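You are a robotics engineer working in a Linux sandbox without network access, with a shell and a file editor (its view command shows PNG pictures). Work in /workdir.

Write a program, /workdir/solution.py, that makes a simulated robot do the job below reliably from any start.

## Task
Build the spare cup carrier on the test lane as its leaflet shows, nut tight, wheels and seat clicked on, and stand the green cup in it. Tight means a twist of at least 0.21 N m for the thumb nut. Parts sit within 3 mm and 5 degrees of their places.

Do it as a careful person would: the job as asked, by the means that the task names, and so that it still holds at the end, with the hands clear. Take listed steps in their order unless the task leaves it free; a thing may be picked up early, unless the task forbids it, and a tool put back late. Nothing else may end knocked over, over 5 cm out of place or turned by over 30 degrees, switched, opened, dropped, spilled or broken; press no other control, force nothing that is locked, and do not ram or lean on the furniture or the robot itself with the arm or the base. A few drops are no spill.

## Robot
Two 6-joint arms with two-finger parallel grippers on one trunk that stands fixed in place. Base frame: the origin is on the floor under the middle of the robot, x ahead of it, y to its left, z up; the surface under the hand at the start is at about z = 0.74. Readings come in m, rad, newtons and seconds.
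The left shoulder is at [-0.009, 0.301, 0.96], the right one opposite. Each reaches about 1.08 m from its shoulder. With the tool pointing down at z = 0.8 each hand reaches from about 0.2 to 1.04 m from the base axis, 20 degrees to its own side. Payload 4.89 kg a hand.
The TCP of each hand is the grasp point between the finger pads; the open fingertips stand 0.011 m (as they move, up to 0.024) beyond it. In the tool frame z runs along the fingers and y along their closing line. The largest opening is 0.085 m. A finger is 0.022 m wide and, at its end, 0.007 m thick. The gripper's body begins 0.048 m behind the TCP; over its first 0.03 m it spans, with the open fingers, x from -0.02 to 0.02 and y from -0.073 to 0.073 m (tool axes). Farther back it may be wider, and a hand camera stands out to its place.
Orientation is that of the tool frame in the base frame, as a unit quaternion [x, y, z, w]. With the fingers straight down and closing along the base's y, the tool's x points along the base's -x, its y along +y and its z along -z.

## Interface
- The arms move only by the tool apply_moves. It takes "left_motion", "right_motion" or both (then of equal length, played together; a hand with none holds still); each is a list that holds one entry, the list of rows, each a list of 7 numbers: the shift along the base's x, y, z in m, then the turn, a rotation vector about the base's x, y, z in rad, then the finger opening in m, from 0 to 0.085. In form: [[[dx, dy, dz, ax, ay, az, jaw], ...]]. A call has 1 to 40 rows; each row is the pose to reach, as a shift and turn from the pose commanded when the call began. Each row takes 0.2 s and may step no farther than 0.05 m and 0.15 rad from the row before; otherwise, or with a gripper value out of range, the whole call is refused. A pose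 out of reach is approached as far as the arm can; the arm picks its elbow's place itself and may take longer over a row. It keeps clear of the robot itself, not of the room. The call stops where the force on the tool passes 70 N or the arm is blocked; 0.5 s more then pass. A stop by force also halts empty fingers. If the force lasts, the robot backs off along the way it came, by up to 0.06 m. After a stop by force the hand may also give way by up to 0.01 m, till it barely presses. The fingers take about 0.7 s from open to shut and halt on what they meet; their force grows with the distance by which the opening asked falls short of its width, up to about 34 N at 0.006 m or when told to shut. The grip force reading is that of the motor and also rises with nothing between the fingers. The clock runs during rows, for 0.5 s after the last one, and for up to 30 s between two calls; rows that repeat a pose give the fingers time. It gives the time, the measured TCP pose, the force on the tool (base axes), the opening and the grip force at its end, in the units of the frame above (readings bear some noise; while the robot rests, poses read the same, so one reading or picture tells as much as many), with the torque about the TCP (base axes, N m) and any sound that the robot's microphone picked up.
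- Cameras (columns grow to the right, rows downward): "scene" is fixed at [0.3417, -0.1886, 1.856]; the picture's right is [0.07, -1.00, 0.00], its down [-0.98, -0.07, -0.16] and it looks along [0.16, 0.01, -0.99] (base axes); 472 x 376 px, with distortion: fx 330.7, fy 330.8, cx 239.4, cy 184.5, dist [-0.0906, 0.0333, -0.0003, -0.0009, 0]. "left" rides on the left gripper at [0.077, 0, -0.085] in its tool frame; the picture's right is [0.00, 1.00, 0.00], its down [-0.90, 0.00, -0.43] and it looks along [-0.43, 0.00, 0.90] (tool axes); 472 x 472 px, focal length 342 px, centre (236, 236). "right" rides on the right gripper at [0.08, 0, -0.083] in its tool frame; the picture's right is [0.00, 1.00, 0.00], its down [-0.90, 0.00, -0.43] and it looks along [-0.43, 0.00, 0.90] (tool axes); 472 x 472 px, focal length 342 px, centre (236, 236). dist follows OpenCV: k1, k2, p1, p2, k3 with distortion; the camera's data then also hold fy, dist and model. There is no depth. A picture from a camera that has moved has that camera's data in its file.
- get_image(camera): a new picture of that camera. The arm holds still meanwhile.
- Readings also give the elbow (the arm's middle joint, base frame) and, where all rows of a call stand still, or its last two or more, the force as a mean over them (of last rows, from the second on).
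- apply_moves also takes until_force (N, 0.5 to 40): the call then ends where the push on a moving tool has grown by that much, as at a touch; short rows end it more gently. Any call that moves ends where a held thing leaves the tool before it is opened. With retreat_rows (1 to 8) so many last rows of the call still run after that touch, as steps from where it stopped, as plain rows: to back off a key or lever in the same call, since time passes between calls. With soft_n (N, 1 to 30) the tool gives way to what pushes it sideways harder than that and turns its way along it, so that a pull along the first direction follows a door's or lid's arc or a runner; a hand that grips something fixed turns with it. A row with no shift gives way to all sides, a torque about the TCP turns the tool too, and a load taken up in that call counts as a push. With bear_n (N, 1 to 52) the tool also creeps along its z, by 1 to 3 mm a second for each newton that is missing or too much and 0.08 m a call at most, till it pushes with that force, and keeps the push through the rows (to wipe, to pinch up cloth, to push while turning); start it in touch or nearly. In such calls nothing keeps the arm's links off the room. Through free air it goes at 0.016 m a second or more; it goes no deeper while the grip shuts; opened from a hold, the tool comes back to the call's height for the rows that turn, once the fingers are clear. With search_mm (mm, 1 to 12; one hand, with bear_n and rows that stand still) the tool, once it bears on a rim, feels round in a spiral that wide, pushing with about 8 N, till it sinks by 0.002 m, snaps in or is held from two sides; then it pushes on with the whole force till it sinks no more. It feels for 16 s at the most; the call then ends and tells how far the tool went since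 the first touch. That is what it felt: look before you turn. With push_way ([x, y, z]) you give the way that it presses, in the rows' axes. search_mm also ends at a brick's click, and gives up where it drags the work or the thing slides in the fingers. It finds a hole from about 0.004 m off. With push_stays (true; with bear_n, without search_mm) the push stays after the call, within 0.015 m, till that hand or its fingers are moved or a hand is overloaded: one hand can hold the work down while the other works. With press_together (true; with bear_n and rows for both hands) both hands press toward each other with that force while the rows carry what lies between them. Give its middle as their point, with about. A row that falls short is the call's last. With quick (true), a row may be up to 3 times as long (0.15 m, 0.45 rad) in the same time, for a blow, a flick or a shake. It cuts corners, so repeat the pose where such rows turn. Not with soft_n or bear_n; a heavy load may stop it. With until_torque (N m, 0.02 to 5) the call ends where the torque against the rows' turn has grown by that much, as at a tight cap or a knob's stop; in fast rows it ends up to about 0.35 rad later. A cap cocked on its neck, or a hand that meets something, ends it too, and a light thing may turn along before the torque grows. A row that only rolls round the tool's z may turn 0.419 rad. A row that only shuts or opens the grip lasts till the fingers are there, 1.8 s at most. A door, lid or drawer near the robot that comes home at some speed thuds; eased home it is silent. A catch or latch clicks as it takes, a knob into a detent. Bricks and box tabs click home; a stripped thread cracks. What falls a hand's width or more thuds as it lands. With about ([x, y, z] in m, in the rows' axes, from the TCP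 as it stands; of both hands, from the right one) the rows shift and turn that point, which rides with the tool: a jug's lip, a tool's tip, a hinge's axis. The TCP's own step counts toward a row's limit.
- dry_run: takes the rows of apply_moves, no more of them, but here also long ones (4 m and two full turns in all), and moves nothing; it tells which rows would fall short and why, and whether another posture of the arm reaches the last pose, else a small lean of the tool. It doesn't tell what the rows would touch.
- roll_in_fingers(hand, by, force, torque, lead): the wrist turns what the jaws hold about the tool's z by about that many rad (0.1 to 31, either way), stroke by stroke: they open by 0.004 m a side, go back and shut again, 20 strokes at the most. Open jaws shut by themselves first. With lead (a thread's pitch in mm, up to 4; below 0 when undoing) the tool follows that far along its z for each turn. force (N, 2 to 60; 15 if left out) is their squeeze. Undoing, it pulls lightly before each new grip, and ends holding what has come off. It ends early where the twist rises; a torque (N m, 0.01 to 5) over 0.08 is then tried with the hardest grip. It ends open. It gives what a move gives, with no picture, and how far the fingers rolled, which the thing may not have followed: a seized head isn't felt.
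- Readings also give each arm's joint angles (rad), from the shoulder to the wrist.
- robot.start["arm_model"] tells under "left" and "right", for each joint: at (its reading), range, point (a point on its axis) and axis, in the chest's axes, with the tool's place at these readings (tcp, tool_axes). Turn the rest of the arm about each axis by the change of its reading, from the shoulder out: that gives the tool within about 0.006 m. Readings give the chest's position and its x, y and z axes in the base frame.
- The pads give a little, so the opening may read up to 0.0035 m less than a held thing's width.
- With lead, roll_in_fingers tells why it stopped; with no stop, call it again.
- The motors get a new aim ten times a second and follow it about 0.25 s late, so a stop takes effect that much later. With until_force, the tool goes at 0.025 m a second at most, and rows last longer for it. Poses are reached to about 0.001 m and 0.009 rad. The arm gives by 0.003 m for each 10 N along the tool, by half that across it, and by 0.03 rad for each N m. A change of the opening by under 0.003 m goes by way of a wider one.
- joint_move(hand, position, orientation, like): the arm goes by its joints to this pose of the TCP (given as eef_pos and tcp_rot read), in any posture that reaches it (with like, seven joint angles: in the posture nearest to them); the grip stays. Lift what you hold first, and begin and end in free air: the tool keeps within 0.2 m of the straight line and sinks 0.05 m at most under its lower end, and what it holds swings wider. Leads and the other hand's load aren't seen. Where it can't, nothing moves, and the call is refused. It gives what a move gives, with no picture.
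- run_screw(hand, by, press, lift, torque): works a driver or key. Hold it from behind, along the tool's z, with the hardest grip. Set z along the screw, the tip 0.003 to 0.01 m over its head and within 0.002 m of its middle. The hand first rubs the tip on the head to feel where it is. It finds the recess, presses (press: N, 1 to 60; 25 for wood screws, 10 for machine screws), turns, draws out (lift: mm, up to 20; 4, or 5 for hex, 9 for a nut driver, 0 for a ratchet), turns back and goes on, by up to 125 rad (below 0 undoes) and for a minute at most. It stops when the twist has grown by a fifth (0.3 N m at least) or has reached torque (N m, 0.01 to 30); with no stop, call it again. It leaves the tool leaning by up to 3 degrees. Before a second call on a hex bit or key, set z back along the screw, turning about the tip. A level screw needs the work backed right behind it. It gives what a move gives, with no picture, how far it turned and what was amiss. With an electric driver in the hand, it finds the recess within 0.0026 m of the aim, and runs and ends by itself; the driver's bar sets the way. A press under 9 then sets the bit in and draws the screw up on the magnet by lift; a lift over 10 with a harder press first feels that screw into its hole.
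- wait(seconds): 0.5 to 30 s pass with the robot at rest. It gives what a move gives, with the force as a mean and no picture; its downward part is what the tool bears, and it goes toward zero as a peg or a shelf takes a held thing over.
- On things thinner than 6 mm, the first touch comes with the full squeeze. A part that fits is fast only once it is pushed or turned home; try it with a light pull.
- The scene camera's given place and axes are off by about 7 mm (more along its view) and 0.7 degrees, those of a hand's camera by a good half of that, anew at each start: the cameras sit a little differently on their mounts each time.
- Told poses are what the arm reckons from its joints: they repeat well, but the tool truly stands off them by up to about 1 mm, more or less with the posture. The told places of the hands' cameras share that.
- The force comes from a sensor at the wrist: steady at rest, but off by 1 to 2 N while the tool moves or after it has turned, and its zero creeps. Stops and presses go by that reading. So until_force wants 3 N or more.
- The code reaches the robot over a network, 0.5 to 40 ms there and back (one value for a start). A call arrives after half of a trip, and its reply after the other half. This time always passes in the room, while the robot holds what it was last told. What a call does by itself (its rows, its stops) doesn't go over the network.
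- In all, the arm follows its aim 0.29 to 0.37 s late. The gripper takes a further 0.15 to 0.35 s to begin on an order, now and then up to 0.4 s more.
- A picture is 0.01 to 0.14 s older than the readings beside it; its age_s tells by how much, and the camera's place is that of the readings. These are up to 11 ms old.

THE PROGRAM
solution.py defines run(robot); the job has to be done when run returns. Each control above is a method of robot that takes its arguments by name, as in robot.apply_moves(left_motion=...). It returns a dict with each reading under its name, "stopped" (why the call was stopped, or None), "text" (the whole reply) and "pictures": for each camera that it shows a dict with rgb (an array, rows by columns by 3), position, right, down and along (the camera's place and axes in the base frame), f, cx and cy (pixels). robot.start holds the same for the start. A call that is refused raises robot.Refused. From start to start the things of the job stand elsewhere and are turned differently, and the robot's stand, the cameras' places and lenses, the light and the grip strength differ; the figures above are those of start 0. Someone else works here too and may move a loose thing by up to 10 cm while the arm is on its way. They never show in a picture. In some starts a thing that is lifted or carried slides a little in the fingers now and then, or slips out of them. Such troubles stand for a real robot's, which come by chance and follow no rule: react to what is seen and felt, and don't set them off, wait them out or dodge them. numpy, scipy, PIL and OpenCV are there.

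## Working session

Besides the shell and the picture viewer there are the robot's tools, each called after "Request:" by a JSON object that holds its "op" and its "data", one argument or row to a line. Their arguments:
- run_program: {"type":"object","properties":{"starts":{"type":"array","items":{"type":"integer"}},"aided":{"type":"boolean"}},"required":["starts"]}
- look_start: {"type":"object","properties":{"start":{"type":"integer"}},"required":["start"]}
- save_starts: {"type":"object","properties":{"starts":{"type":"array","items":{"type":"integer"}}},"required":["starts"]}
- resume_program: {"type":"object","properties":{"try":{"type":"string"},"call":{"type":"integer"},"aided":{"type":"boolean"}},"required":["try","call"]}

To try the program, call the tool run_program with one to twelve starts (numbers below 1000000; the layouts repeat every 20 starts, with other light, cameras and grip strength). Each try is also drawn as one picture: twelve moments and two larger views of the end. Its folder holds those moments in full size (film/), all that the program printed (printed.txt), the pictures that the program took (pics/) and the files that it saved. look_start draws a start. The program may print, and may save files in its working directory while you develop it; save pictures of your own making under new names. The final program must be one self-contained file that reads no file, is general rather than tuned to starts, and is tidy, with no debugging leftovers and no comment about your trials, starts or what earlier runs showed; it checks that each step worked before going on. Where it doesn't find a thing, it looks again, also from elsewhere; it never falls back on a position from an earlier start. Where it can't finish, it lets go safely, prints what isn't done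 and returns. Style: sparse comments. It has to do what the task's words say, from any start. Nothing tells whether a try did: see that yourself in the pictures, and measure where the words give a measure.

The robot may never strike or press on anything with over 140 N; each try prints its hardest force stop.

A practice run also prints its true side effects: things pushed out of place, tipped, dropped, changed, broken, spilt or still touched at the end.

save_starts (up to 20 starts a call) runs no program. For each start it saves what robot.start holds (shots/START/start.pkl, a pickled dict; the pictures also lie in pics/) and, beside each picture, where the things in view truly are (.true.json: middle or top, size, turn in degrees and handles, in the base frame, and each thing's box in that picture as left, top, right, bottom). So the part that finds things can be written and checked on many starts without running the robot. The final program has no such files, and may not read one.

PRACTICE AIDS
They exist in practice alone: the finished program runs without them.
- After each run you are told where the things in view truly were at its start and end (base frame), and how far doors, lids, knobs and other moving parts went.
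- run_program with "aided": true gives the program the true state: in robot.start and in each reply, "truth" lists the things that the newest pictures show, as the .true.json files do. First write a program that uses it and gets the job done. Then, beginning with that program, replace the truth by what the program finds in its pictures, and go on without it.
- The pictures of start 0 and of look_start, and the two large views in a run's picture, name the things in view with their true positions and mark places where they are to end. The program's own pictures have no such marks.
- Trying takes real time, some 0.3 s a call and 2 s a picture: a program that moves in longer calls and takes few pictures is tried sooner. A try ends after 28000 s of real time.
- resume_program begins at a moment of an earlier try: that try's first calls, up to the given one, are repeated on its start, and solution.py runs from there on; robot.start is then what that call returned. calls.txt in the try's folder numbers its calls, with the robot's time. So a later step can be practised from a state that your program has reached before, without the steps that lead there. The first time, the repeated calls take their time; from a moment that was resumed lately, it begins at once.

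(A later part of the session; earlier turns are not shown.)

View /workdir/m1.png

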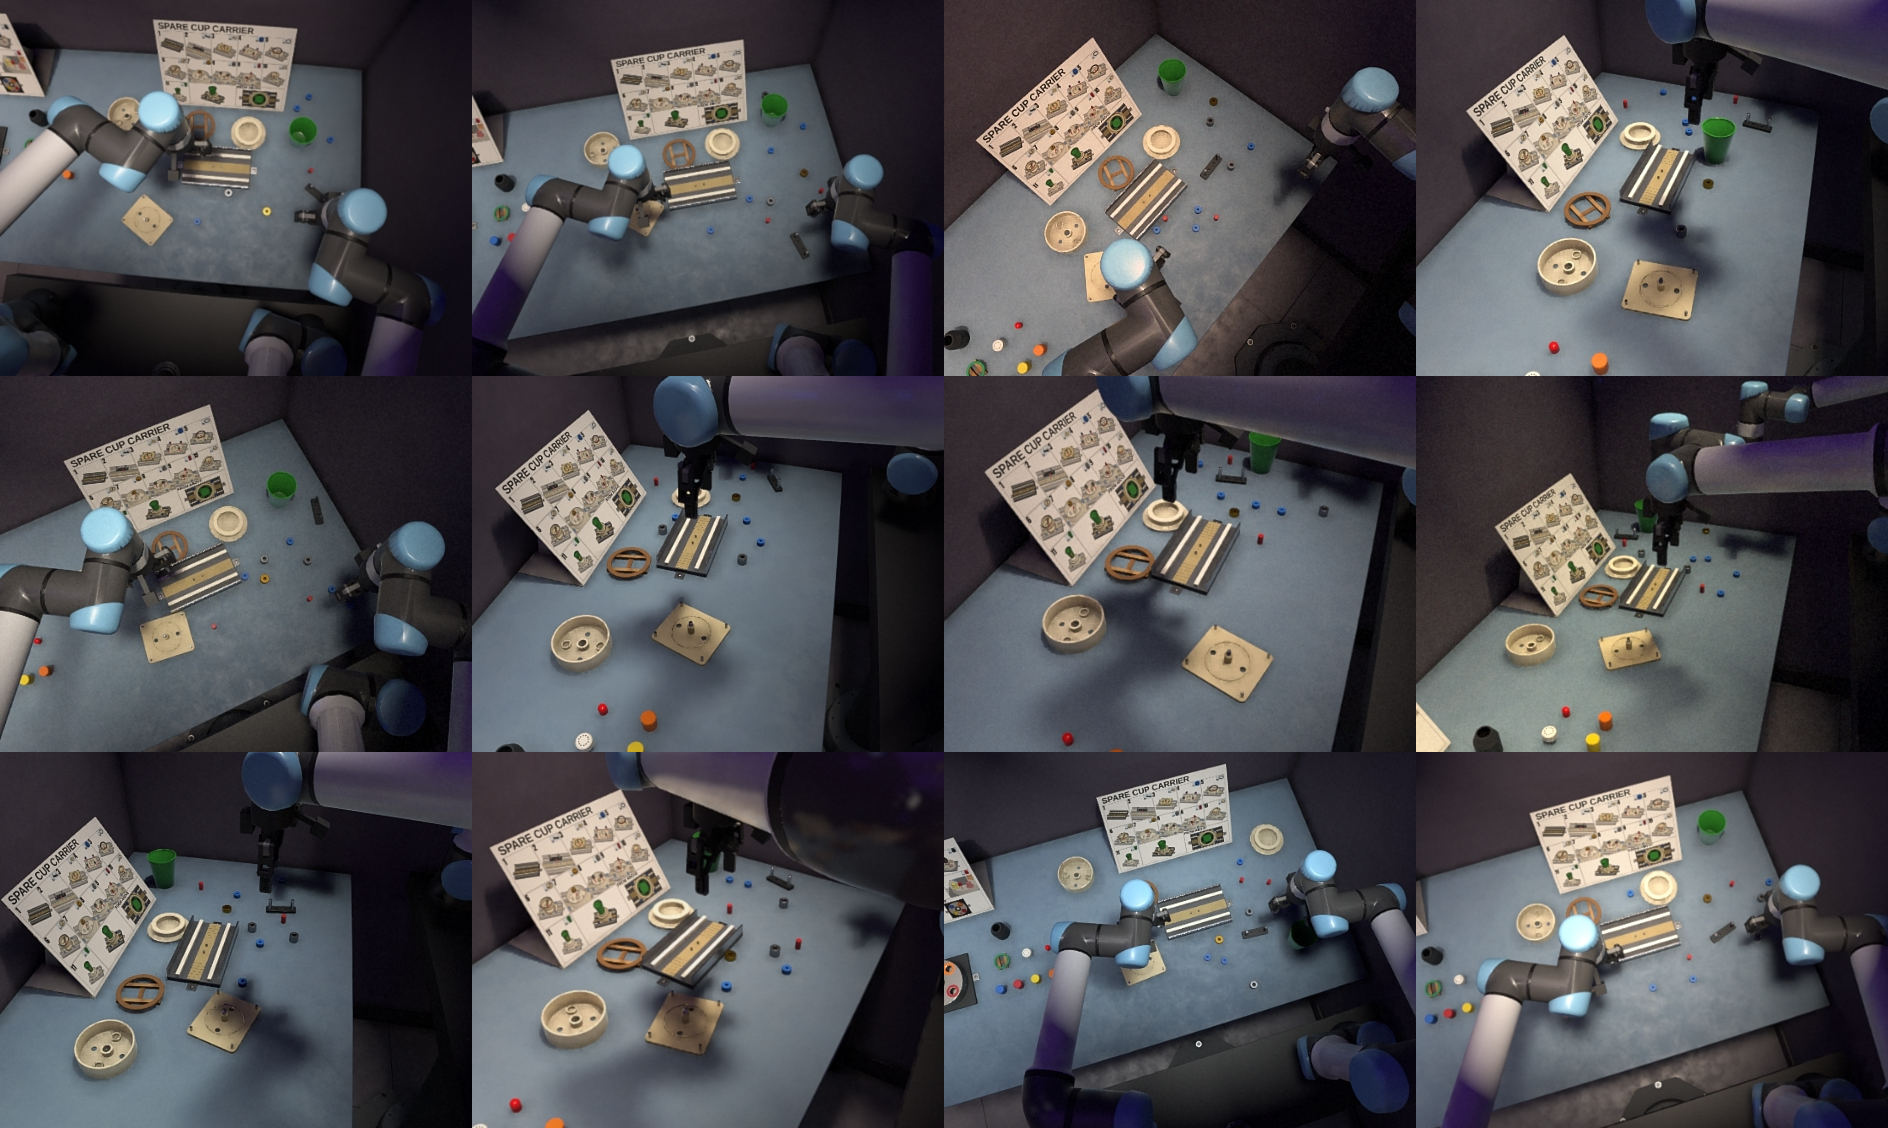

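View /workdir/m2.png

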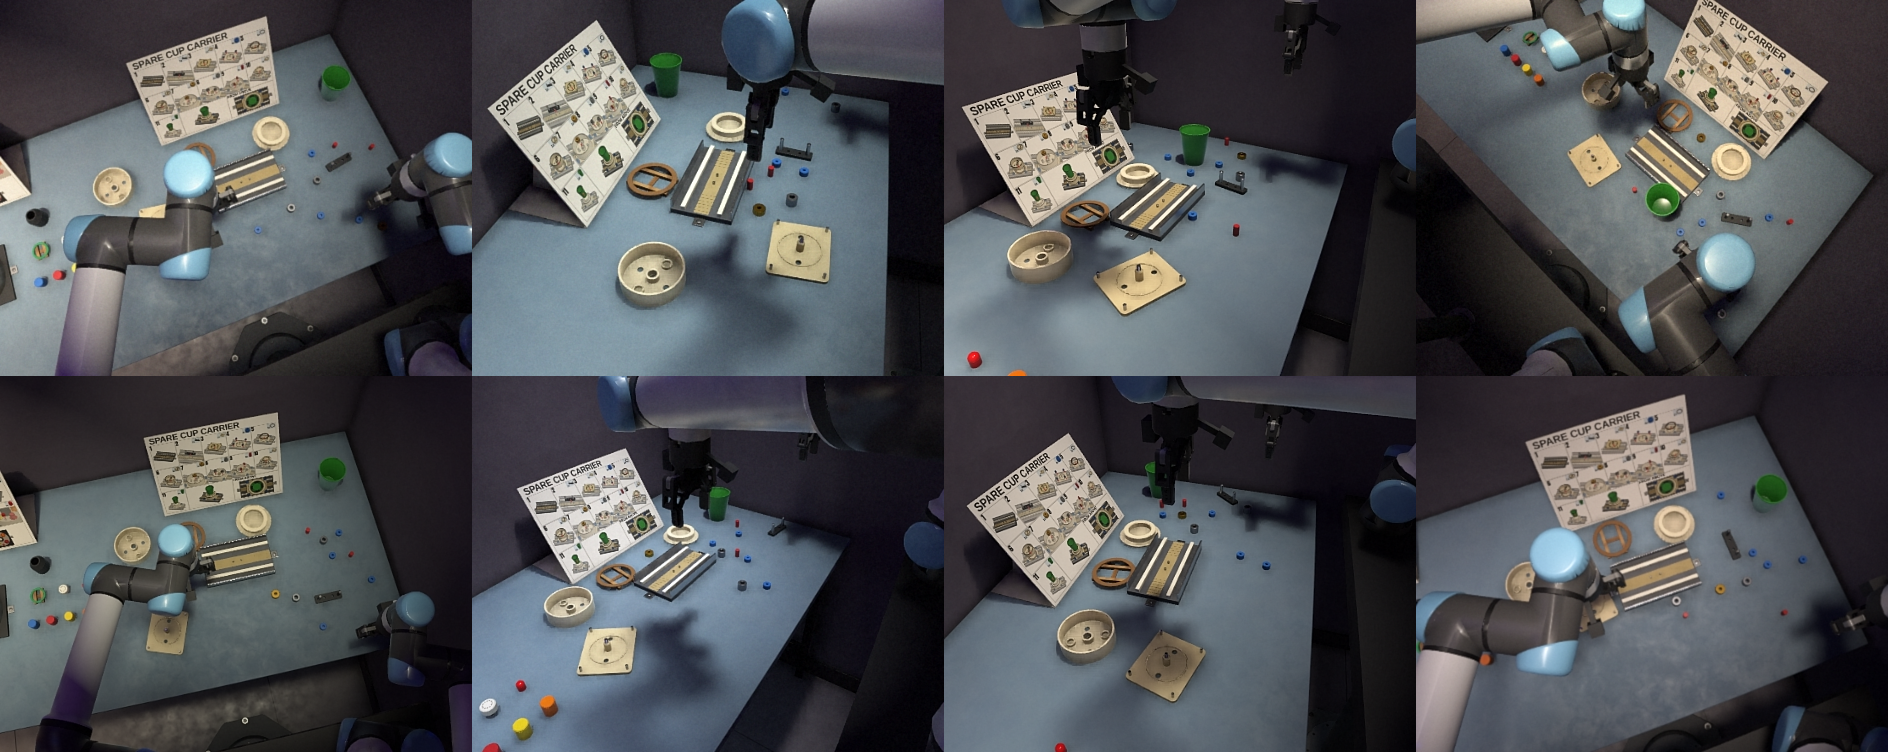

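```bash
cd /workdir; cat > tab.py <<'E'
import json,pickle,glob,numpy as np
import collections
D=collections.defaultdict(list)
for i in range(20):
    s=pickle.load(open(f'shots/{i}/start.pkl','rb'))
    T=json.load(open(f'shots/{i}/pics/000_scene.true.json'))['things']
    print(i,'L',s['left_eef_pos'],s['left_tcp_rot'],'R',s['right_eef_pos'],s['right_tcp_rot'],'cam',s['pictures']['scene']['position'],s['pictures']['scene']['f'],s['pictures']['left']['f'],s['pictures']['right']['f'],s['pictures']['left'].get('dist'),len(T))
    for t in T: D[t['name']].append((i,t['centre'],t['yaw'],t['size'],t['tilt']))
for k,v in D.items():
    print(k)
    for a in v: print('  ',a)
E
python3 tab.py
```

```text
0 L [0.5595, -0.0258, 1.0124] [0.0, 1.0, 0.0, 0.0] R [0.4077, -0.3847, 1.041] [0.0, 1.0, 0.0, 0.0] cam [ 0.3417 -0.1886  1.856 ] 330.7 342.2 342.2 None 16
1 L [0.5599, 0.0253, 1.0352] [0.0, 1.0, 0.0, 0.0] R [0.4474, -0.4539, 1.0381] [-0.001, 1.0, 0.0, 0.0] cam [ 0.1799 -0.0844  2.1842] 447.0 342.2 342.2 None 16
2 L [0.641, 0.0866, 0.9976] [0.0, 1.0, 0.0, 0.0] R [0.5195, -0.3635, 1.0538] [0.0, 1.0, -0.002, 0.0] cam [0.5317 0.079  1.8169] 363.6 342.2 342.2 None 16
3 L [0.5598, -0.0259, 1.0591] [0.0, 1.0, 0.0, 0.0] R [0.4349, -0.5172, 1.0328] [0.0, 1.0, -0.001, 0.001] cam [0.4111 0.6161 1.4626] 406.1 342.2 342.2 None 16
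4 L [0.5593, -0.0385, 1.0294] [0.0, 1.0, 0.0, 0.0] R [0.3277, -0.4548, 1.0524] [0.001, 1.0, 0.001, 0.001] cam [ 0.2788 -0.1375  1.845 ] 374.5 342.2 342.2 None 16
5 L [0.5447, 0.1314, 1.0571] [0.0, 1.0, 0.0, 0.0] R [0.5615, -0.4367, 1.0811] [0.0, 1.0, 0.0, 0.0] cam [0.3688 0.7075 1.4738] 403.7 342.2 342.2 None 16
6 L [0.5569, 0.0611, 1.0496] [-0.001, 1.0, 0.001, 0.0] R [0.3706, -0.4202, 1.0683] [-0.001, 1.0, -0.001, 0.0] cam [0.3128 0.6218 1.4603] 446.2 342.2 342.2 None 16
7 L [0.6115, 0.1434, 1.0291] [-0.001, 1.0, 0.0, 0.0] R [0.5228, -0.3822, 1.0103] [0.0, 1.0, 0.0, 0.0] cam [0.334  1.0034 1.5403] 465.8 342.2 342.2 None 16
8 L [0.5595, 0.0322, 1.0777] [-0.001, 1.0, 0.0, 0.0] R [0.5457, -0.4066, 1.0057] [-0.002, 1.0, 0.002, -0.001] cam [0.481  0.6995 1.4732] 412.1 342.2 342.2 None 16
9 L [0.5561, -0.0688, 1.0331] [-0.001, 1.0, 0.0, 0.0] R [0.3546, -0.4343, 1.0788] [-0.002, 1.0, -0.002, -0.002] cam [0.2149 0.5269 1.4048] 465.8 342.2 342.2 None 16
10 L [0.5531, 0.0909, 1.0069] [-0.001, 1.0, 0.0, 0.0] R [0.4984, -0.3282, 1.0147] [0.0, 1.0, -0.001, 0.0] cam [0.1944 0.0984 2.2621] 465.8 342.2 342.2 None 16
11 L [0.5578, 0.0477, 1.0219] [0.0, 1.0, 0.0, 0.0] R [0.5302, -0.4069, 1.0209] [0.0, 1.0, -0.001, 0.0] cam [ 0.2607 -0.0239  2.1682] 465.8 342.2 342.2 None 16
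12 L [0.5577, 0.0575, 1.0722] [0.0, 1.0, 0.0, 0.0] R [0.4365, -0.3518, 1.0538] [0.0, 1.0, 0.0, 0.0] cam [0.3586 0.0518 1.9021] 379.5 342.2 342.2 None 16
13 L [0.559, 0.0393, 1.0213] [0.0, 1.0, 0.0, 0.0] R [0.3873, -0.4049, 1.0836] [0.0, 1.0, 0.001, 0.0] cam [0.4653 0.6291 1.4448] 465.8 342.2 342.2 None 16
14 L [0.6438, 0.062, 0.9922] [0.0, 1.0, 0.0, 0.0] R [0.4165, -0.3751, 1.0545] [0.001, 1.0, 0.0, 0.001] cam [0.2139 0.6016 1.2556] 386.5 342.2 342.2 None 16
15 L [0.6458, 0.0368, 1.0006] [0.0, 1.0, 0.0, 0.0] R [0.4257, -0.3645, 1.0309] [0.0, 1.0, 0.0, 0.0] cam [ 0.3339 -0.3147  1.7808] 361.0 342.2 342.2 None 16
16 L [0.6399, 0.0617, 1.0023] [-0.001, 1.0, -0.002, 0.0] R [0.3846, -0.4074, 0.9884] [-0.001, 1.0, 0.001, 0.001] cam [ 0.2614 -0.0132  2.2142] 465.8 342.2 342.2 None 16
17 L [0.5563, 0.0703, 1.0565] [-0.001, 1.0, 0.0, 0.0] R [0.4942, -0.4328, 1.0552] [0.0, 1.0, 0.0, 0.0] cam [0.1687 0.6069 1.3803] 369.7 342.2 342.2 None 16
18 L [0.5581, 0.0483, 1.0772] [0.001, 1.0, 0.0, 0.0] R [0.421, -0.3703, 0.9964] [0.0, 1.0, 0.0, 0.001] cam [0.3763 0.6262 1.3942] 373.5 342.2 342.2 None 16
19 L [0.5598, 0.0234, 1.0539] [0.0, 1.0, 0.0, 0.0] R [0.3369, -0.448, 1.0922] [0.0, 1.0, -0.001, 0.0] cam [ 0.365  -0.0419  1.8375] 391.8 342.2 342.2 None 16
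belt clamp
   (0, [0.518, -0.436, 0.761], 54.0, [0.09, 0.026, 0.042], 0)
   (1, [0.422, -0.422, 0.761], -164.0, [0.09, 0.026, 0.042], 0)
   (2, [0.751, -0.303, 0.761], 93.0, [0.09, 0.026, 0.042], 0)
   (3, [0.479, -0.467, 0.761], -6.0, [0.09, 0.026, 0.042], 0)
   (4, [0.625, -0.575, 0.761], -16.0, [0.09, 0.026, 0.042], 0)
   (5, [0.465, -0.45, 0.761], 118.0, [0.09, 0.026, 0.042], 0)
   (6, [0.613, -0.416, 0.761], -167.0, [0.09, 0.026, 0.042], 0)
   (7, [0.944, -0.385, 0.761], -170.0, [0.09, 0.026, 0.042], 0)
   (8, [0.56, -0.324, 0.761], -170.0, [0.09, 0.026, 0.042], 0)
   (9, [0.643, -0.592, 0.761], 163.0, [0.09, 0.026, 0.042], 0)
   (10, [0.505, -0.266, 0.761], 86.0, [0.09, 0.026, 0.042], 0)
   (11, [0.616, -0.346, 0.761], 109.0, [0.09, 0.026, 0.042], 0)
   (12, [0.631, -0.396, 0.761], 98.0, [0.09, 0.026, 0.042], 0)
   (13, [0.528, -0.304, 0.761], 178.0, [0.09, 0.026, 0.042], 0)
   (14, [0.518, -0.271, 0.761], -10.0, [0.09, 0.026, 0.042], 0)
   (15, [0.643, -0.355, 0.761], 121.0, [0.09, 0.026, 0.042], 0)
   (16, [0.55, -0.355, 0.761], -90.0, [0.09, 0.026, 0.042], 0)
   (17, [0.588, -0.494, 0.761], 82.0, [0.09, 0.026, 0.042], 0)
   (18, [0.551, -0.509, 0.761], 141.0, [0.09, 0.026, 0.042], 0)
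   (19, [0.647, -0.382, 0.761], -179.0, [0.09, 0.026, 0.042], 0)
carrier sled
   (0, [0.383, 0.128, 0.761], -124.0, [0.139, 0.119, 0.041], 0)
   (1, [0.63, 0.077, 0.761], 51.0, [0.139, 0.119, 0.041], 0)
   (2, [0.769, 0.156, 0.761], -40.0, [0.139, 0.119, 0.041], 0)
   (3, [0.566, 0.181, 0.761], -172.0, [0.139, 0.119, 0.041], 0)
   (4, [0.459, 0.014, 0.761], 83.0, [0.139, 0.119, 0.041], 0)
   (5, [0.55, 0.199, 0.761], -16.0, [0.139, 0.119, 0.041], 0)
   (6, [0.416, 0.166, 0.761], 168.0, [0.139, 0.119, 0.041], 0)
   (7, [0.705, 0.18, 0.761], -144.0, [0.139, 0.119, 0.041], 0)
   (8, [0.631, 0.121, 0.761], -105.0, [0.139, 0.119, 0.041], 0)
   (9, [0.575, 0.012, 0.761], -76.0, [0.139, 0.119, 0.041], 0)
   (10, [0.519, 0.134, 0.761], -84.0, [0.139, 0.119, 0.041], 0)
   (11, [0.58, 0.171, 0.761], 121.0, [0.139, 0.119, 0.041], 0)
   (12, [0.65, 0.196, 0.761], 81.0, [0.139, 0.119, 0.041], 0)
   (13, [0.468, 0.005, 0.761], -86.0, [0.139, 0.119, 0.041], 0)
   (14, [0.537, 0.15, 0.761], 65.0, [0.139, 0.119, 0.041], 0)
   (15, [0.491, 0.086, 0.761], -103.0, [0.139, 0.119, 0.041], 0)
   (16, [0.552, 0.179, 0.761], -19.0, [0.139, 0.119, 0.041], 0)
   (17, [0.68, 0.243, 0.761], 127.0, [0.139, 0.119, 0.041], 0)
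   (18, [0.538, 0.195, 0.761], 77.0, [0.139, 0.119, 0.041], 0)
   (19, [0.626, 0.059, 0.761], 7.0, [0.139, 0.119, 0.041], 0)
drum seal
   (0, [0.723, -0.013, 0.752], -83.0, [0.114, 0.114, 0.005], 0)
   (1, [0.808, -0.09, 0.752], -88.0, [0.114, 0.114, 0.005], 0)
   (2, [0.964, -0.092, 0.752], -113.0, [0.114, 0.114, 0.005], 0)
   (3, [0.809, 0.033, 0.752], -120.0, [0.114, 0.114, 0.005], 0)
   (4, [0.708, -0.097, 0.752], -91.0, [0.114, 0.114, 0.005], 0)
   (5, [0.772, 0.034, 0.752], -79.0, [0.114, 0.114, 0.005], 0)
   (6, [0.712, 0.009, 0.752], -82.0, [0.114, 0.114, 0.005], 0)
   (7, [0.874, -0.002, 0.752], -90.0, [0.114, 0.114, 0.005], 0)
   (8, [0.845, 0.085, 0.752], -81.0, [0.114, 0.114, 0.005], 0)
   (9, [0.815, -0.085, 0.752], -71.0, [0.114, 0.114, 0.005], 0)
   (10, [0.743, 0.067, 0.752], -101.0, [0.114, 0.114, 0.005], 0)
   (11, [0.805, 0.063, 0.752], -90.0, [0.114, 0.114, 0.005], 0)
   (12, [0.807, 0.025, 0.752], -86.0, [0.114, 0.114, 0.005], 0)
   (13, [0.822, -0.104, 0.752], -98.0, [0.114, 0.114, 0.005], 0)
   (14, [0.769, 0.027, 0.752], -100.0, [0.114, 0.114, 0.005], 0)
   (15, [0.769, 0.001, 0.752], -89.0, [0.114, 0.114, 0.005], 0)
   (16, [0.85, 0.054, 0.752], -91.0, [0.114, 0.114, 0.005], 0)
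   (17, [0.867, 0.027, 0.752], -98.0, [0.114, 0.114, 0.005], 0)
   (18, [0.76, -0.032, 0.752], -80.0, [0.114, 0.114, 0.005], 0)
   (19, [0.781, -0.059, 0.752], -90.0, [0.114, 0.114, 0.005], 0)
carrier drum
   (0, [0.74, 0.245, 0.759], -139.0, [0.122, 0.122, 0.038], 0)
   (1, [0.868, 0.167, 0.759], 1.0, [0.122, 0.122, 0.038], 0)
   (2, [0.941, 0.143, 0.759], 88.0, [0.122, 0.122, 0.038], 0)
   (3, [0.767, 0.203, 0.759], -176.0, [0.122, 0.122, 0.038], 0)
   (4, [0.688, 0.175, 0.759], 167.0, [0.122, 0.122, 0.038], 0)
   (5, [0.763, 0.298, 0.759], -77.0, [0.122, 0.122, 0.038], 0)
   (6, [0.726, 0.214, 0.759], -173.0, [0.122, 0.122, 0.038], 0)
   (7, [0.943, 0.259, 0.759], 177.0, [0.122, 0.122, 0.038], 0)
   (8, [0.85, 0.256, 0.759], 176.0, [0.122, 0.122, 0.038], 0)
   (9, [0.754, 0.129, 0.759], 58.0, [0.122, 0.122, 0.038], 0)
   (10, [0.881, 0.265, 0.759], 158.0, [0.122, 0.122, 0.038], 0)
   (11, [0.815, 0.214, 0.759], 78.0, [0.122, 0.122, 0.038], 0)
   (12, [0.814, 0.305, 0.759], 107.0, [0.122, 0.122, 0.038], 0)
   (13, [0.719, 0.15, 0.759], -22.0, [0.122, 0.122, 0.038], 0)
   (14, [0.739, 0.197, 0.759], -155.0, [0.122, 0.122, 0.038], 0)
   (15, [0.671, 0.232, 0.759], 110.0, [0.122, 0.122, 0.038], 0)
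   (16, [0.857, 0.241, 0.759], -72.0, [0.122, 0.122, 0.038], 0)
   (17, [0.861, 0.198, 0.759], -99.0, [0.122, 0.122, 0.038], 0)
   (18, [0.724, 0.185, 0.759], -57.0, [0.122, 0.122, 0.038], 0)
   (19, [0.727, 0.207, 0.759], 178.0, [0.122, 0.122, 0.038], 0)
ballast weight
   (0, [0.496, -0.137, 0.751], -125.0, [0.025, 0.025, 0.022], 0)
   (0, [0.43, -0.435, 0.751], 8.0, [0.025, 0.025, 0.022], 0)
   (1, [0.583, -0.361, 0.751], -28.0, [0.025, 0.025, 0.022], 0)
   (1, [0.982, -0.435, 0.751], 115.0, [0.025, 0.025, 0.022], 0)
   (2, [0.703, -0.344, 0.751], -166.0, [0.025, 0.025, 0.022], 0)
   (2, [0.853, -0.423, 0.751], -28.0, [0.025, 0.025, 0.022], 0)
   (3, [0.571, 0.025, 0.751], -25.0, [0.025, 0.025, 0.022], 0)
   (3, [0.618, -0.426, 0.751], -49.0, [0.025, 0.025, 0.022], 0)
   (4, [0.55, -0.346, 0.751], -65.0, [0.025, 0.025, 0.022], 0)
   (4, [0.489, -0.465, 0.751], 162.0, [0.025, 0.025, 0.022], 0)
   (5, [0.733, -0.115, 0.751], 78.0, [0.025, 0.025, 0.022], 0)
   (5, [0.49, -0.054, 0.751], -72.0, [0.025, 0.025, 0.022], 0)
   (6, [0.753, -0.315, 0.751], -70.0, [0.025, 0.025, 0.022], 0)
   (6, [0.337, -0.364, 0.751], -73.0, [0.025, 0.025, 0.022], 0)
   (7, [0.842, -0.276, 0.751], -138.0, [0.025, 0.025, 0.022], 0)
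   (7, [0.666, -0.225, 0.751], 126.0, [0.025, 0.025, 0.022], 0)
   (8, [0.629, -0.211, 0.751], -125.0, [0.025, 0.025, 0.022], 0)
   (8, [0.508, -0.191, 0.751], 60.0, [0.025, 0.025, 0.022], 0)
   (9, [0.517, -0.277, 0.751], -68.0, [0.025, 0.025, 0.022], 0)
   (9, [0.584, -0.482, 0.751], 151.0, [0.025, 0.025, 0.022], 0)
   (10, [0.578, -0.269, 0.751], -66.0, [0.025, 0.025, 0.022], 0)
   (10, [0.336, -0.201, 0.751], -1.0, [0.025, 0.025, 0.022], 0)
   (11, [0.688, -0.503, 0.751], -171.0, [0.025, 0.025, 0.022], 0)
   (11, [0.567, -0.447, 0.751], -141.0, [0.025, 0.025, 0.022], 0)
   (12, [0.6, -0.302, 0.751], 77.0, [0.025, 0.025, 0.022], 0)
   (12, [0.548, -0.189, 0.751], 94.0, [0.025, 0.025, 0.022], 0)
   (13, [0.506, -0.127, 0.751], 54.0, [0.025, 0.025, 0.022], 0)
   (13, [0.448, -0.54, 0.751], 45.0, [0.025, 0.025, 0.022], 0)
   (14, [0.904, -0.354, 0.751], 86.0, [0.025, 0.025, 0.022], 0)
   (14, [0.513, -0.328, 0.751], 124.0, [0.025, 0.025, 0.022], 0)
   (15, [0.41, -0.492, 0.751], 97.0, [0.025, 0.025, 0.022], 0)
   (15, [0.665, -0.273, 0.751], -146.0, [0.025, 0.025, 0.022], 0)
   (16, [0.569, -0.249, 0.751], 28.0, [0.025, 0.025, 0.022], 0)
   (16, [0.742, -0.39, 0.751], 165.0, [0.025, 0.025, 0.022], 0)
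   (17, [0.67, -0.245, 0.751], 153.0, [0.025, 0.025, 0.022], 0)
   (17, [0.534, -0.131, 0.751], -119.0, [0.025, 0.025, 0.022], 0)
   (18, [0.47, -0.441, 0.751], -12.0, [0.025, 0.025, 0.022], 0)
   (18, [0.609, -0.285, 0.751], 119.0, [0.025, 0.025, 0.022], 0)
   (19, [0.543, -0.17, 0.751], -171.0, [0.025, 0.025, 0.022], 0)
   (19, [0.529, -0.378, 0.751], -11.0, [0.025, 0.025, 0.022], 0)
sensor slug
   (0, [0.595, -0.409, 0.753], 137.0, [0.014, 0.014, 0.026], 0)
   (0, [0.359, -0.475, 0.753], 48.0, [0.014, 0.014, 0.026], 0)
   (1, [0.588, -0.538, 0.753], -20.0, [0.014, 0.014, 0.026], 0)
   (1, [0.52, -0.337, 0.753], -76.0, [0.014, 0.014, 0.026], 0)
   (2, [0.633, -0.182, 0.753], 86.0, [0.014, 0.014, 0.026], 0)
   (2, [0.748, -0.08, 0.753], 76.0, [0.014, 0.014, 0.026], 0)
   (3, [0.91, -0.436, 0.753], -151.0, [0.014, 0.014, 0.026], 0)
   (3, [0.573, -0.584, 0.753], 37.0, [0.014, 0.014, 0.026], 0)
   (4, [0.382, -0.415, 0.753], 6.0, [0.014, 0.014, 0.026], 0)
   (4, [0.427, -0.124, 0.753], -68.0, [0.014, 0.014, 0.026], 0)
   (5, [0.554, -0.526, 0.753], 118.0, [0.014, 0.014, 0.026], 0)
   (5, [0.841, -0.344, 0.753], 17.0, [0.014, 0.014, 0.026], 0)
   (6, [0.646, -0.501, 0.753], 158.0, [0.014, 0.014, 0.026], 0)
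   (6, [0.458, -0.188, 0.753], 141.0, [0.014, 0.014, 0.026], 0)
   (7, [0.592, -0.131, 0.753], -22.0, [0.014, 0.014, 0.026], 0)
   (7, [0.925, -0.325, 0.753], 73.0, [0.014, 0.014, 0.026], 0)
   (8, [0.546, -0.267, 0.753], 158.0, [0.014, 0.014, 0.026], 0)
   (8, [0.827, -0.389, 0.753], -32.0, [0.014, 0.014, 0.026], 0)
   (9, [0.479, -0.327, 0.753], 114.0, [0.014, 0.014, 0.026], 0)
   (9, [0.694, -0.378, 0.753], -64.0, [0.014, 0.014, 0.026], 0)
   (10, [0.696, -0.282, 0.753], 69.0, [0.014, 0.014, 0.026], 0)
   (10, [0.662, -0.371, 0.753], 117.0, [0.014, 0.014, 0.026], 0)
   (11, [0.762, -0.427, 0.753], -87.0, [0.014, 0.014, 0.026], 0)
   (11, [0.568, -0.217, 0.753], -57.0, [0.014, 0.014, 0.026], 0)
   (12, [0.637, -0.517, 0.753], 39.0, [0.014, 0.014, 0.026], 0)
   (12, [0.687, -0.406, 0.753], -153.0, [0.014, 0.014, 0.026], 0)
   (13, [0.604, -0.149, 0.753], -111.0, [0.014, 0.014, 0.026], 0)
   (13, [0.568, -0.208, 0.753], -38.0, [0.014, 0.014, 0.026], 0)
   (14, [0.43, -0.076, 0.753], -63.0, [0.014, 0.014, 0.026], 0)
   (14, [0.64, -0.545, 0.753], -79.0, [0.014, 0.014, 0.026], 0)
   (15, [0.504, -0.076, 0.753], 19.0, [0.014, 0.014, 0.026], 0)
   (15, [0.74, -0.476, 0.753], -12.0, [0.014, 0.014, 0.026], 0)
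   (16, [0.786, -0.346, 0.753], -159.0, [0.014, 0.014, 0.026], 0)
   (16, [0.673, -0.467, 0.753], 168.0, [0.014, 0.014, 0.026], 0)
   (17, [0.627, -0.27, 0.753], 106.0, [0.014, 0.014, 0.026], 0)
   (17, [0.724, -0.444, 0.753], -80.0, [0.014, 0.014, 0.026], 0)
   (18, [0.68, -0.419, 0.753], 133.0, [0.014, 0.014, 0.026], 0)
   (18, [0.75, -0.392, 0.753], -146.0, [0.014, 0.014, 0.026], 0)
   (19, [0.498, -0.179, 0.753], -96.0, [0.014, 0.014, 0.026], 0)
   (19, [0.41, -0.442, 0.753], 52.0, [0.014, 0.014, 0.026], 0)
test cup
   (0, [0.704, -0.361, 0.793], 147.0, [0.088, 0.085, 0.106], 0)
   (1, [0.885, -0.434, 0.793], -99.0, [0.088, 0.085, 0.106], 0)
   (2, [1.035, -0.445, 0.793], -52.0, [0.088, 0.085, 0.106], 0)
   (3, [0.565, -0.276, 0.793], 53.0, [0.088, 0.085, 0.106], 0)
   (4, [0.714, -0.48, 0.793], 19.0, [0.088, 0.085, 0.106], 0)
   (5, [0.745, -0.473, 0.793], -64.0, [0.088, 0.085, 0.106], 0)
   (6, [0.551, -0.51, 0.793], 15.0, [0.088, 0.085, 0.106], 0)
   (7, [0.889, -0.47, 0.793], -84.0, [0.088, 0.085, 0.106], 0)
   (8, [0.952, -0.393, 0.793], 33.0, [0.088, 0.085, 0.106], 0)
   (9, [0.87, -0.564, 0.793], 4.0, [0.088, 0.085, 0.106], 0)
   (10, [0.437, -0.394, 0.793], -147.0, [0.088, 0.085, 0.106], 0)
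   (11, [0.95, -0.413, 0.793], -32.0, [0.088, 0.085, 0.106], 0)
   (12, [0.869, -0.477, 0.793], 132.0, [0.088, 0.085, 0.106], 0)
   (13, [0.931, -0.493, 0.793], -2.0, [0.088, 0.085, 0.106], 0)
   (14, [0.678, -0.372, 0.793], 81.0, [0.088, 0.085, 0.106], 0)
   (15, [0.521, -0.17, 0.793], -64.0, [0.088, 0.085, 0.106], 0)
   (16, [0.949, -0.464, 0.793], 40.0, [0.088, 0.085, 0.106], 0)
   (17, [0.821, -0.462, 0.793], -2.0, [0.088, 0.085, 0.106], 0)
   (18, [0.785, -0.47, 0.793], -100.0, [0.088, 0.085, 0.106], 0)
   (19, [0.738, -0.525, 0.793], 45.0, [0.088, 0.085, 0.106], 0)
guide wheel
   (0, [0.866, -0.394, 0.747], -52.0, [0.022, 0.022, 0.014], 0)
   (0, [0.392, -0.042, 0.747], 163.0, [0.022, 0.022, 0.014], 0)
   (0, [0.713, -0.475, 0.747], 23.0, [0.022, 0.022, 0.014], 0)
   (0, [0.819, -0.353, 0.747], -7.0, [0.022, 0.022, 0.014], 0)
   (1, [0.525, -0.147, 0.747], -72.0, [0.022, 0.022, 0.014], 0)
   (1, [0.766, -0.406, 0.747], -107.0, [0.022, 0.022, 0.014], 0)
   (1, [0.606, -0.295, 0.747], -139.0, [0.022, 0.022, 0.014], 0)
   (1, [0.836, -0.541, 0.747], -165.0, [0.022, 0.022, 0.014], 0)
   (2, [0.697, -0.441, 0.747], -20.0, [0.022, 0.022, 0.014], 0)
   (2, [0.66, -0.119, 0.747], 52.0, [0.022, 0.022, 0.014], 0)
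   (2, [0.745, -0.039, 0.747], -52.0, [0.022, 0.022, 0.014], 0)
   (2, [0.692, -0.167, 0.747], -29.0, [0.022, 0.022, 0.014], 0)
   (3, [0.821, -0.558, 0.747], -132.0, [0.022, 0.022, 0.014], 0)
   (3, [0.693, -0.407, 0.747], -83.0, [0.022, 0.022, 0.014], 0)
   (3, [0.669, -0.362, 0.747], 171.0, [0.022, 0.022, 0.014], 0)
   (3, [0.713, -0.548, 0.747], 84.0, [0.022, 0.022, 0.014], 0)
   (4, [0.379, -0.491, 0.747], -97.0, [0.022, 0.022, 0.014], 0)
   (4, [0.314, -0.518, 0.747], 49.0, [0.022, 0.022, 0.014], 0)
   (4, [0.527, -0.27, 0.747], 157.0, [0.022, 0.022, 0.014], 0)
   (4, [0.57, -0.446, 0.747], 121.0, [0.022, 0.022, 0.014], 0)
   (5, [0.457, -0.138, 0.747], -85.0, [0.022, 0.022, 0.014], 0)
   (5, [0.574, -0.452, 0.747], -3.0, [0.022, 0.022, 0.014], 0)
   (5, [0.513, -0.223, 0.747], 6.0, [0.022, 0.022, 0.014], 0)
   (5, [0.719, -0.183, 0.747], -122.0, [0.022, 0.022, 0.014], 0)
   (6, [0.611, -0.325, 0.747], -100.0, [0.022, 0.022, 0.014], 0)
   (6, [0.44, -0.324, 0.747], -18.0, [0.022, 0.022, 0.014], 0)
   (6, [0.726, -0.452, 0.747], 102.0, [0.022, 0.022, 0.014], 0)
   (6, [0.51, -0.323, 0.747], -102.0, [0.022, 0.022, 0.014], 0)
   (7, [0.535, -0.13, 0.747], -123.0, [0.022, 0.022, 0.014], 0)
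   (7, [0.51, -0.251, 0.747], 38.0, [0.022, 0.022, 0.014], 0)
   (7, [0.619, -0.317, 0.747], -70.0, [0.022, 0.022, 0.014], 0)
   (7, [0.666, -0.3, 0.747], -85.0, [0.022, 0.022, 0.014], 0)
   (8, [0.705, -0.369, 0.747], -45.0, [0.022, 0.022, 0.014], 0)
   (8, [0.596, -0.152, 0.747], 93.0, [0.022, 0.022, 0.014], 0)
   (8, [0.614, 0.002, 0.747], 141.0, [0.022, 0.022, 0.014], 0)
   (8, [0.577, -0.484, 0.747], 44.0, [0.022, 0.022, 0.014], 0)
   (9, [0.555, -0.115, 0.747], -142.0, [0.022, 0.022, 0.014], 0)
   (9, [0.468, -0.232, 0.747], 131.0, [0.022, 0.022, 0.014], 0)
   (9, [0.775, -0.525, 0.747], 171.0, [0.022, 0.022, 0.014], 0)
   (9, [0.716, -0.529, 0.747], -1.0, [0.022, 0.022, 0.014], 0)
   (10, [0.47, -0.083, 0.747], -32.0, [0.022, 0.022, 0.014], 0)
   (10, [0.442, -0.134, 0.747], -46.0, [0.022, 0.022, 0.014], 0)
   (10, [0.766, -0.301, 0.747], 168.0, [0.022, 0.022, 0.014], 0)
   (10, [0.558, -0.427, 0.747], 46.0, [0.022, 0.022, 0.014], 0)
   (11, [0.51, -0.081, 0.747], 30.0, [0.022, 0.022, 0.014], 0)
   (11, [0.734, -0.549, 0.747], -3.0, [0.022, 0.022, 0.014], 0)
   (11, [0.829, -0.101, 0.747], 48.0, [0.022, 0.022, 0.014], 0)
   (11, [0.499, -0.207, 0.747], 99.0, [0.022, 0.022, 0.014], 0)
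   (12, [0.523, -0.068, 0.747], -68.0, [0.022, 0.022, 0.014], 0)
   (12, [0.69, -0.326, 0.747], 24.0, [0.022, 0.022, 0.014], 0)
   (12, [0.493, -0.266, 0.747], 126.0, [0.022, 0.022, 0.014], 0)
   (12, [0.436, -0.372, 0.747], -102.0, [0.022, 0.022, 0.014], 0)
   (13, [0.635, -0.48, 0.747], -104.0, [0.022, 0.022, 0.014], 0)
   (13, [0.599, -0.589, 0.747], -85.0, [0.022, 0.022, 0.014], 0)
   (13, [0.562, -0.25, 0.747], -150.0, [0.022, 0.022, 0.014], 0)
   (13, [0.494, -0.235, 0.747], 59.0, [0.022, 0.022, 0.014], 0)
   (14, [0.759, -0.352, 0.747], -165.0, [0.022, 0.022, 0.014], 0)
   (14, [0.545, -0.09, 0.747], -128.0, [0.022, 0.022, 0.014], 0)
   (14, [0.649, -0.289, 0.747], -3.0, [0.022, 0.022, 0.014], 0)
   (14, [0.598, -0.378, 0.747], -62.0, [0.022, 0.022, 0.014], 0)
   (15, [0.503, -0.259, 0.747], -65.0, [0.022, 0.022, 0.014], 0)
   (15, [0.508, -0.403, 0.747], 80.0, [0.022, 0.022, 0.014], 0)
   (15, [0.566, -0.287, 0.747], 112.0, [0.022, 0.022, 0.014], 0)
   (15, [0.711, -0.423, 0.747], 97.0, [0.022, 0.022, 0.014], 0)
   (16, [0.758, -0.45, 0.747], 74.0, [0.022, 0.022, 0.014], 0)
   (16, [0.684, -0.406, 0.747], -144.0, [0.022, 0.022, 0.014], 0)
   (16, [0.459, -0.312, 0.747], -158.0, [0.022, 0.022, 0.014], 0)
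   (16, [0.575, -0.511, 0.747], 62.0, [0.022, 0.022, 0.014], 0)
   (17, [0.477, -0.173, 0.747], -15.0, [0.022, 0.022, 0.014], 0)
   (17, [0.73, -0.285, 0.747], -54.0, [0.022, 0.022, 0.014], 0)
   (17, [0.688, -0.388, 0.747], 177.0, [0.022, 0.022, 0.014], 0)
   (17, [0.586, -0.264, 0.747], -22.0, [0.022, 0.022, 0.014], 0)
   (18, [0.728, -0.337, 0.747], 87.0, [0.022, 0.022, 0.014], 0)
   (18, [0.577, -0.389, 0.747], -131.0, [0.022, 0.022, 0.014], 0)
   (18, [0.452, -0.201, 0.747], -52.0, [0.022, 0.022, 0.014], 0)
   (18, [0.377, -0.177, 0.747], 142.0, [0.022, 0.022, 0.014], 0)
   (19, [0.603, -0.431, 0.747], 45.0, [0.022, 0.022, 0.014], 0)
   (19, [0.806, -0.414, 0.747], 74.0, [0.022, 0.022, 0.014], 0)
   (19, [0.555, -0.457, 0.747], -82.0, [0.022, 0.022, 0.014], 0)
   (19, [0.534, -0.563, 0.747], -148.0, [0.022, 0.022, 0.014], 0)
thumb nut
   (0, [0.445, -0.27, 0.747], 50.0, [0.028, 0.028, 0.014], 0)
   (1, [0.663, -0.498, 0.747], -59.0, [0.028, 0.028, 0.014], 0)
   (2, [0.895, -0.493, 0.747], 177.0, [0.028, 0.028, 0.014], 0)
   (3, [0.555, -0.157, 0.747], 179.0, [0.028, 0.028, 0.014], 0)
   (4, [0.495, -0.321, 0.747], -115.0, [0.028, 0.028, 0.014], 0)
   (5, [0.57, -0.332, 0.747], -177.0, [0.028, 0.028, 0.014], 0)
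   (6, [0.553, -0.269, 0.747], -71.0, [0.028, 0.028, 0.014], 0)
   (7, [0.674, -0.515, 0.747], 76.0, [0.028, 0.028, 0.014], 0)
   (8, [0.719, -0.29, 0.747], -173.0, [0.028, 0.028, 0.014], 0)
   (9, [0.599, -0.211, 0.747], 20.0, [0.028, 0.028, 0.014], 0)
   (10, [0.516, -0.14, 0.747], 102.0, [0.028, 0.028, 0.014], 0)
   (11, [0.739, -0.335, 0.747], -144.0, [0.028, 0.028, 0.014], 0)
   (12, [0.391, -0.431, 0.747], 12.0, [0.028, 0.028, 0.014], 0)
   (13, [0.568, -0.081, 0.747], 144.0, [0.028, 0.028, 0.014], 0)
   (14, [0.559, -0.472, 0.747], -105.0, [0.028, 0.028, 0.014], 0)
   (15, [0.768, -0.11, 0.747], -130.0, [0.028, 0.028, 0.014], 0)
   (16, [0.596, -0.188, 0.747], -1.0, [0.028, 0.028, 0.014], 0)
   (17, [0.868, -0.123, 0.747], 38.0, [0.028, 0.028, 0.014], 0)
   (18, [0.668, -0.354, 0.747], 125.0, [0.028, 0.028, 0.014], 0)
   (19, [0.534, -0.3, 0.747], -54.0, [0.028, 0.028, 0.014], 0)
cup seat
   (0, [0.712, -0.187, 0.754], 93.0, [0.122, 0.122, 0.028], 0)
   (1, [0.822, -0.245, 0.754], 90.0, [0.122, 0.122, 0.028], 0)
   (2, [0.929, -0.265, 0.754], 120.0, [0.122, 0.122, 0.028], 0)
   (3, [0.8, -0.29, 0.754], 102.0, [0.122, 0.122, 0.028], 0)
   (4, [0.707, -0.297, 0.754], 73.0, [0.122, 0.122, 0.028], 0)
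   (5, [0.707, -0.298, 0.754], 90.0, [0.122, 0.122, 0.028], 0)
   (6, [0.712, -0.185, 0.754], 85.0, [0.122, 0.122, 0.028], 0)
   (7, [0.867, -0.175, 0.754], 86.0, [0.122, 0.122, 0.028], 0)
   (8, [0.86, -0.166, 0.754], 100.0, [0.122, 0.122, 0.028], 0)
   (9, [0.813, -0.283, 0.754], 89.0, [0.122, 0.122, 0.028], 0)
   (10, [0.822, -0.423, 0.754], 148.0, [0.122, 0.122, 0.028], 0)
   (11, [0.822, -0.195, 0.754], 90.0, [0.122, 0.122, 0.028], 0)
   (12, [0.805, -0.23, 0.754], 107.0, [0.122, 0.122, 0.028], 0)
   (13, [0.709, -0.358, 0.754], 127.0, [0.122, 0.122, 0.028], 0)
   (14, [0.767, -0.196, 0.754], 87.0, [0.122, 0.122, 0.028], 0)
   (15, [0.772, -0.229, 0.754], 92.0, [0.122, 0.122, 0.028], 0)
   (16, [0.864, -0.175, 0.754], 97.0, [0.122, 0.122, 0.028], 0)
   (17, [0.85, -0.27, 0.754], -6.0, [0.122, 0.122, 0.028], 0)
   (18, [0.759, -0.217, 0.754], 99.0, [0.122, 0.122, 0.028], 0)
   (19, [0.765, -0.246, 0.754], 85.0, [0.122, 0.122, 0.028], 0)
seal rest
   (0, [0.723, -0.013, 0.745], -83.0, [0.06, 0.105, 0.01], 0)
   (1, [0.808, -0.09, 0.745], -88.0, [0.06, 0.105, 0.01], 0)
   (3, [0.809, 0.033, 0.745], -120.0, [0.06, 0.105, 0.01], 0)
   (4, [0.708, -0.097, 0.745], -91.0, [0.06, 0.105, 0.01], 0)
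   (5, [0.772, 0.034, 0.745], -79.0, [0.06, 0.105, 0.01], 0)
   (6, [0.712, 0.009, 0.745], -82.0, [0.06, 0.105, 0.01], 0)
   (8, [0.845, 0.085, 0.745], -81.0, [0.06, 0.105, 0.01], 0)
   (9, [0.815, -0.085, 0.745], -71.0, [0.06, 0.105, 0.01], 0)
   (10, [0.743, 0.067, 0.745], -101.0, [0.06, 0.105, 0.01], 0)
   (11, [0.805, 0.063, 0.745], -90.0, [0.06, 0.105, 0.01], 0)
   (12, [0.807, 0.025, 0.745], -86.0, [0.06, 0.105, 0.01], 0)
   (13, [0.822, -0.104, 0.745], -98.0, [0.06, 0.105, 0.01], 0)
   (14, [0.769, 0.027, 0.745], -100.0, [0.06, 0.105, 0.01], 0)
   (15, [0.769, 0.001, 0.745], -89.0, [0.06, 0.105, 0.01], 0)
   (16, [0.85, 0.054, 0.745], -91.0, [0.06, 0.105, 0.01], 0)
   (17, [0.867, 0.027, 0.745], -98.0, [0.06, 0.105, 0.01], 0)
   (18, [0.76, -0.032, 0.745], -80.0, [0.06, 0.105, 0.01], 0)
   (19, [0.781, -0.059, 0.745], -90.0, [0.06, 0.105, 0.01], 0)
orange valve cap
   (2, [0.762, 0.42, 0.756], 90.0, [0.028, 0.028, 0.032], 0)
   (7, [0.662, 0.42, 0.756], 90.0, [0.028, 0.028, 0.032], 0)
```

Request:
{"op": "look_start", "data": {
  "start": 3
}}

```text
t: 0.0
left_eef_pos: [0.5598, -0.0259, 1.0591]
left_tcp_rot: [0.0, 1.0, 0.0, 0.0]
left_ft_force: [0.0, 0.0, 0.0]
left_ft_torque: [0.0, 0.0, 0.0]
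left_grip_width: 0.0851
left_grasp_force: 0.0
left_joint angles: [0.527, 0.407, 0.0, 1.292, 1.696, 1.571, 0.527]
left_elbow: [0.201, 0.3301, 1.35]
right_eef_pos: [0.4349, -0.5172, 1.0328]
right_tcp_rot: [0.0, 1.0, -0.001, 0.001]
right_ft_force: [0.0, 0.0, 0.0]
right_ft_torque: [0.0, 0.0, 0.0]
right_grip_width: 0.0851
right_grasp_force: 0.1
right_joint angles: [-0.607, -0.281, 0.0, 2.093, 1.813, 1.571, -0.607]
right_elbow: [-0.0329, -0.347, 1.3679]
chest position: [0.0001, -0.0001, 0.9602]
chest axes: [[1.0, 0.0004, 0.0], [-0.0004, 1.0, 0.0], [0.0, 0.0, 1.0]]
pictures: runs/002_start3/pics/000_scene.png, runs/002_start3/pics/000_right.png, runs/002_start3/pics/000_left.png
```

```bash
cd /workdir; python3 -c "
from PIL import Image
W=Image.new('RGB',(472*3,472))
for i,c in enumerate(['scene','left','right']):
    W.paste(Image.open(f'runs/002_start3/pics/000_{c}.png'),(i*472,0))
W=W.resize((472*4,int(472*4/3)),Image.LANCZOS)
W.save('m1.png')
im=Image.open('shots/2/pics/000_scene.png').crop((20,30,210,210)).resize((1140,1080),Image.BICUBIC).save('m2.png')
"; ls runs runs/*
```

```text
runs:
002_start3

runs/002_start3:
pics
```

View /workdir/m1.png

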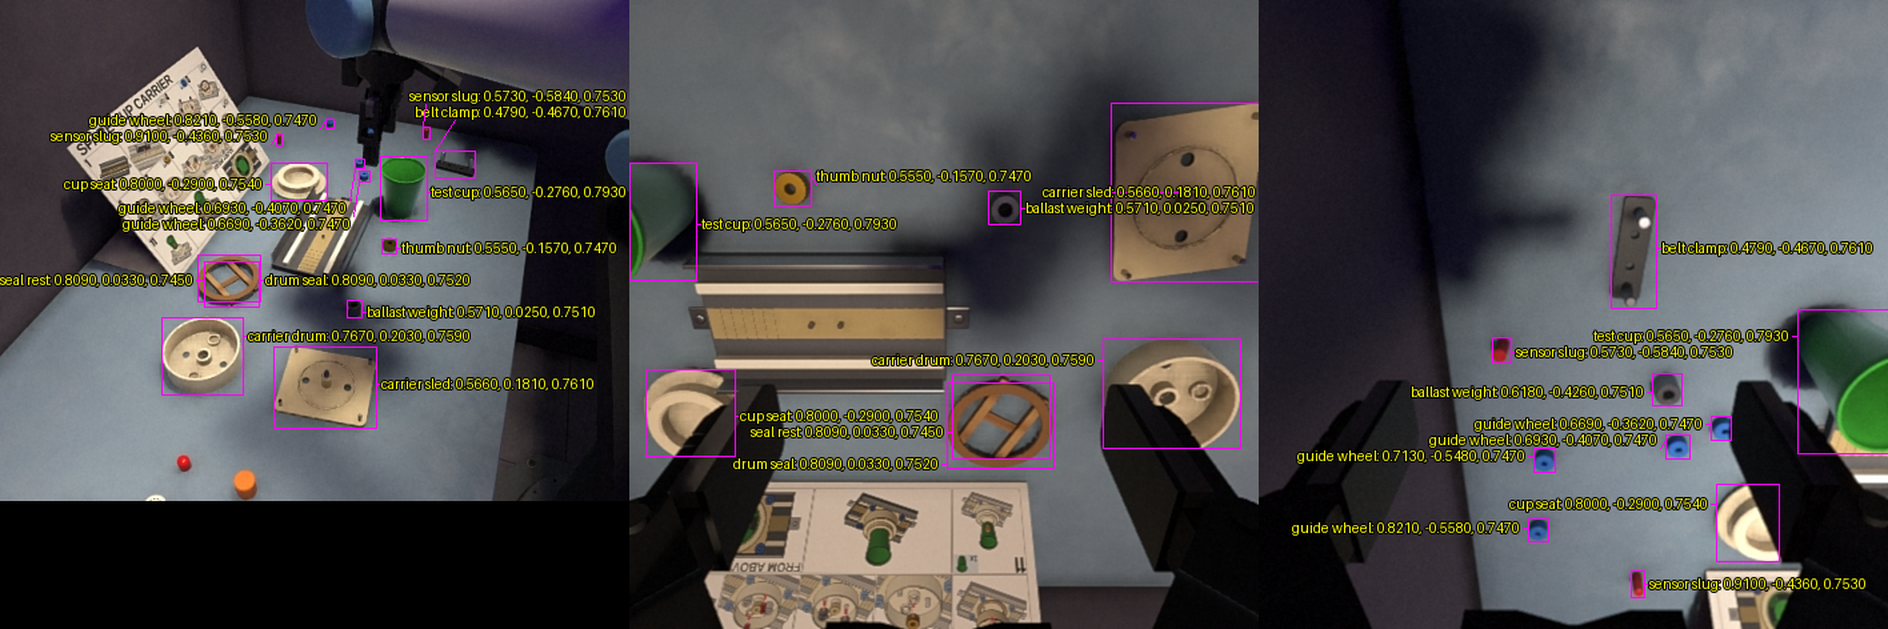

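```bash
cd /workdir; cat > camlib.py <<'E'
import numpy as np, cv2, json, pickle
from PIL import Image
class Cam:
    def __init__(s,p):
        s.rgb=p.get('rgb'); s.p=np.array(p['position'],float)
        R=np.array([p['right'],p['down'],p['along']],float)
        u,_,vt=np.linalg.svd(R); s.R=u@vt
        s.K=np.array([[p['f'],0,p['cx']],[0,p.get('fy',p['f']),p['cy']],[0,0,1.]])
        s.d=np.array(p['dist'],float) if p.get('dist') is not None else None
    def proj(s,P):
        P=np.asarray(P,float); q=(P-s.p)@s.R.T
        x=q[...,0]/q[...,2]; y=q[...,1]/q[...,2]
        if s.d is not None:
            k1,k2,p1,p2,k3=s.d; r=x*x+y*y; g=1+k1*r+k2*r*r+k3*r**3
            x,y=x*g+2*p1*x*y+p2*(r+2*x*x), y*g+p1*(r+2*y*y)+2*p2*x*y
        return np.stack([x*s.K[0,0]+s.K[0,2],y*s.K[1,1]+s.K[1,2]],-1)
    def ray(s,uv):
        uv=np.asarray(uv,float); sh=uv.shape
        n=cv2.undistortPoints(uv.reshape(-1,1,2),s.K,s.d).reshape(-1,2)
        d=np.c_[n,np.ones(len(n))]@s.R
        return d.reshape(sh[:-1]+(3,))
    def at(s,uv,z):
        d=s.ray(uv); return s.p+d*((z-s.p[2])/d[...,2])[...,None]
def load(path):
    p=json.load(open(path.replace('.png','.json'))); p['rgb']=np.array(Image.open(path).convert('RGB')); return Cam(p)
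def tri(cams,uvs):
    A=np.zeros((3,3));b=np.zeros(3)
    for c,uv in zip(cams,uvs):
        d=c.ray(uv); d/=np.linalg.norm(d); M=np.eye(3)-np.outer(d,d); A+=M;b+=M@c.p
    return np.linalg.solve(A,b)
E
python3 -c "
from camlib import *
c=load('shots/0/pics/000_scene.png'); l=load('shots/0/pics/000_left.png')
print(c.at([[159,106],[286,111]],0.745), l.at([342,336],0.745))
for z in [0.85,0.9,0.95,1.0]: print(z,c.at([[153,19],[297,28]],z))
"
```

```text
[[ 0.7903216   0.13011245  0.745     ]
 [ 0.80120591 -0.32388063  0.745     ]] [0.79739969 0.11512983 0.745     ]
0.85 [[ 1.06692165  0.15966552  0.85      ]
 [ 1.06367356 -0.3379599   0.85      ]]
0.9 [[ 1.03087684  0.1423561   0.9       ]
 [ 1.02779018 -0.33053644  0.9       ]]
0.95 [[ 0.99483202  0.12504668  0.95      ]
 [ 0.99190681 -0.32311299  0.95      ]]
1.0 [[ 0.95878721  0.10773726  1.        ]
 [ 0.95602343 -0.31568954  1.        ]]
```

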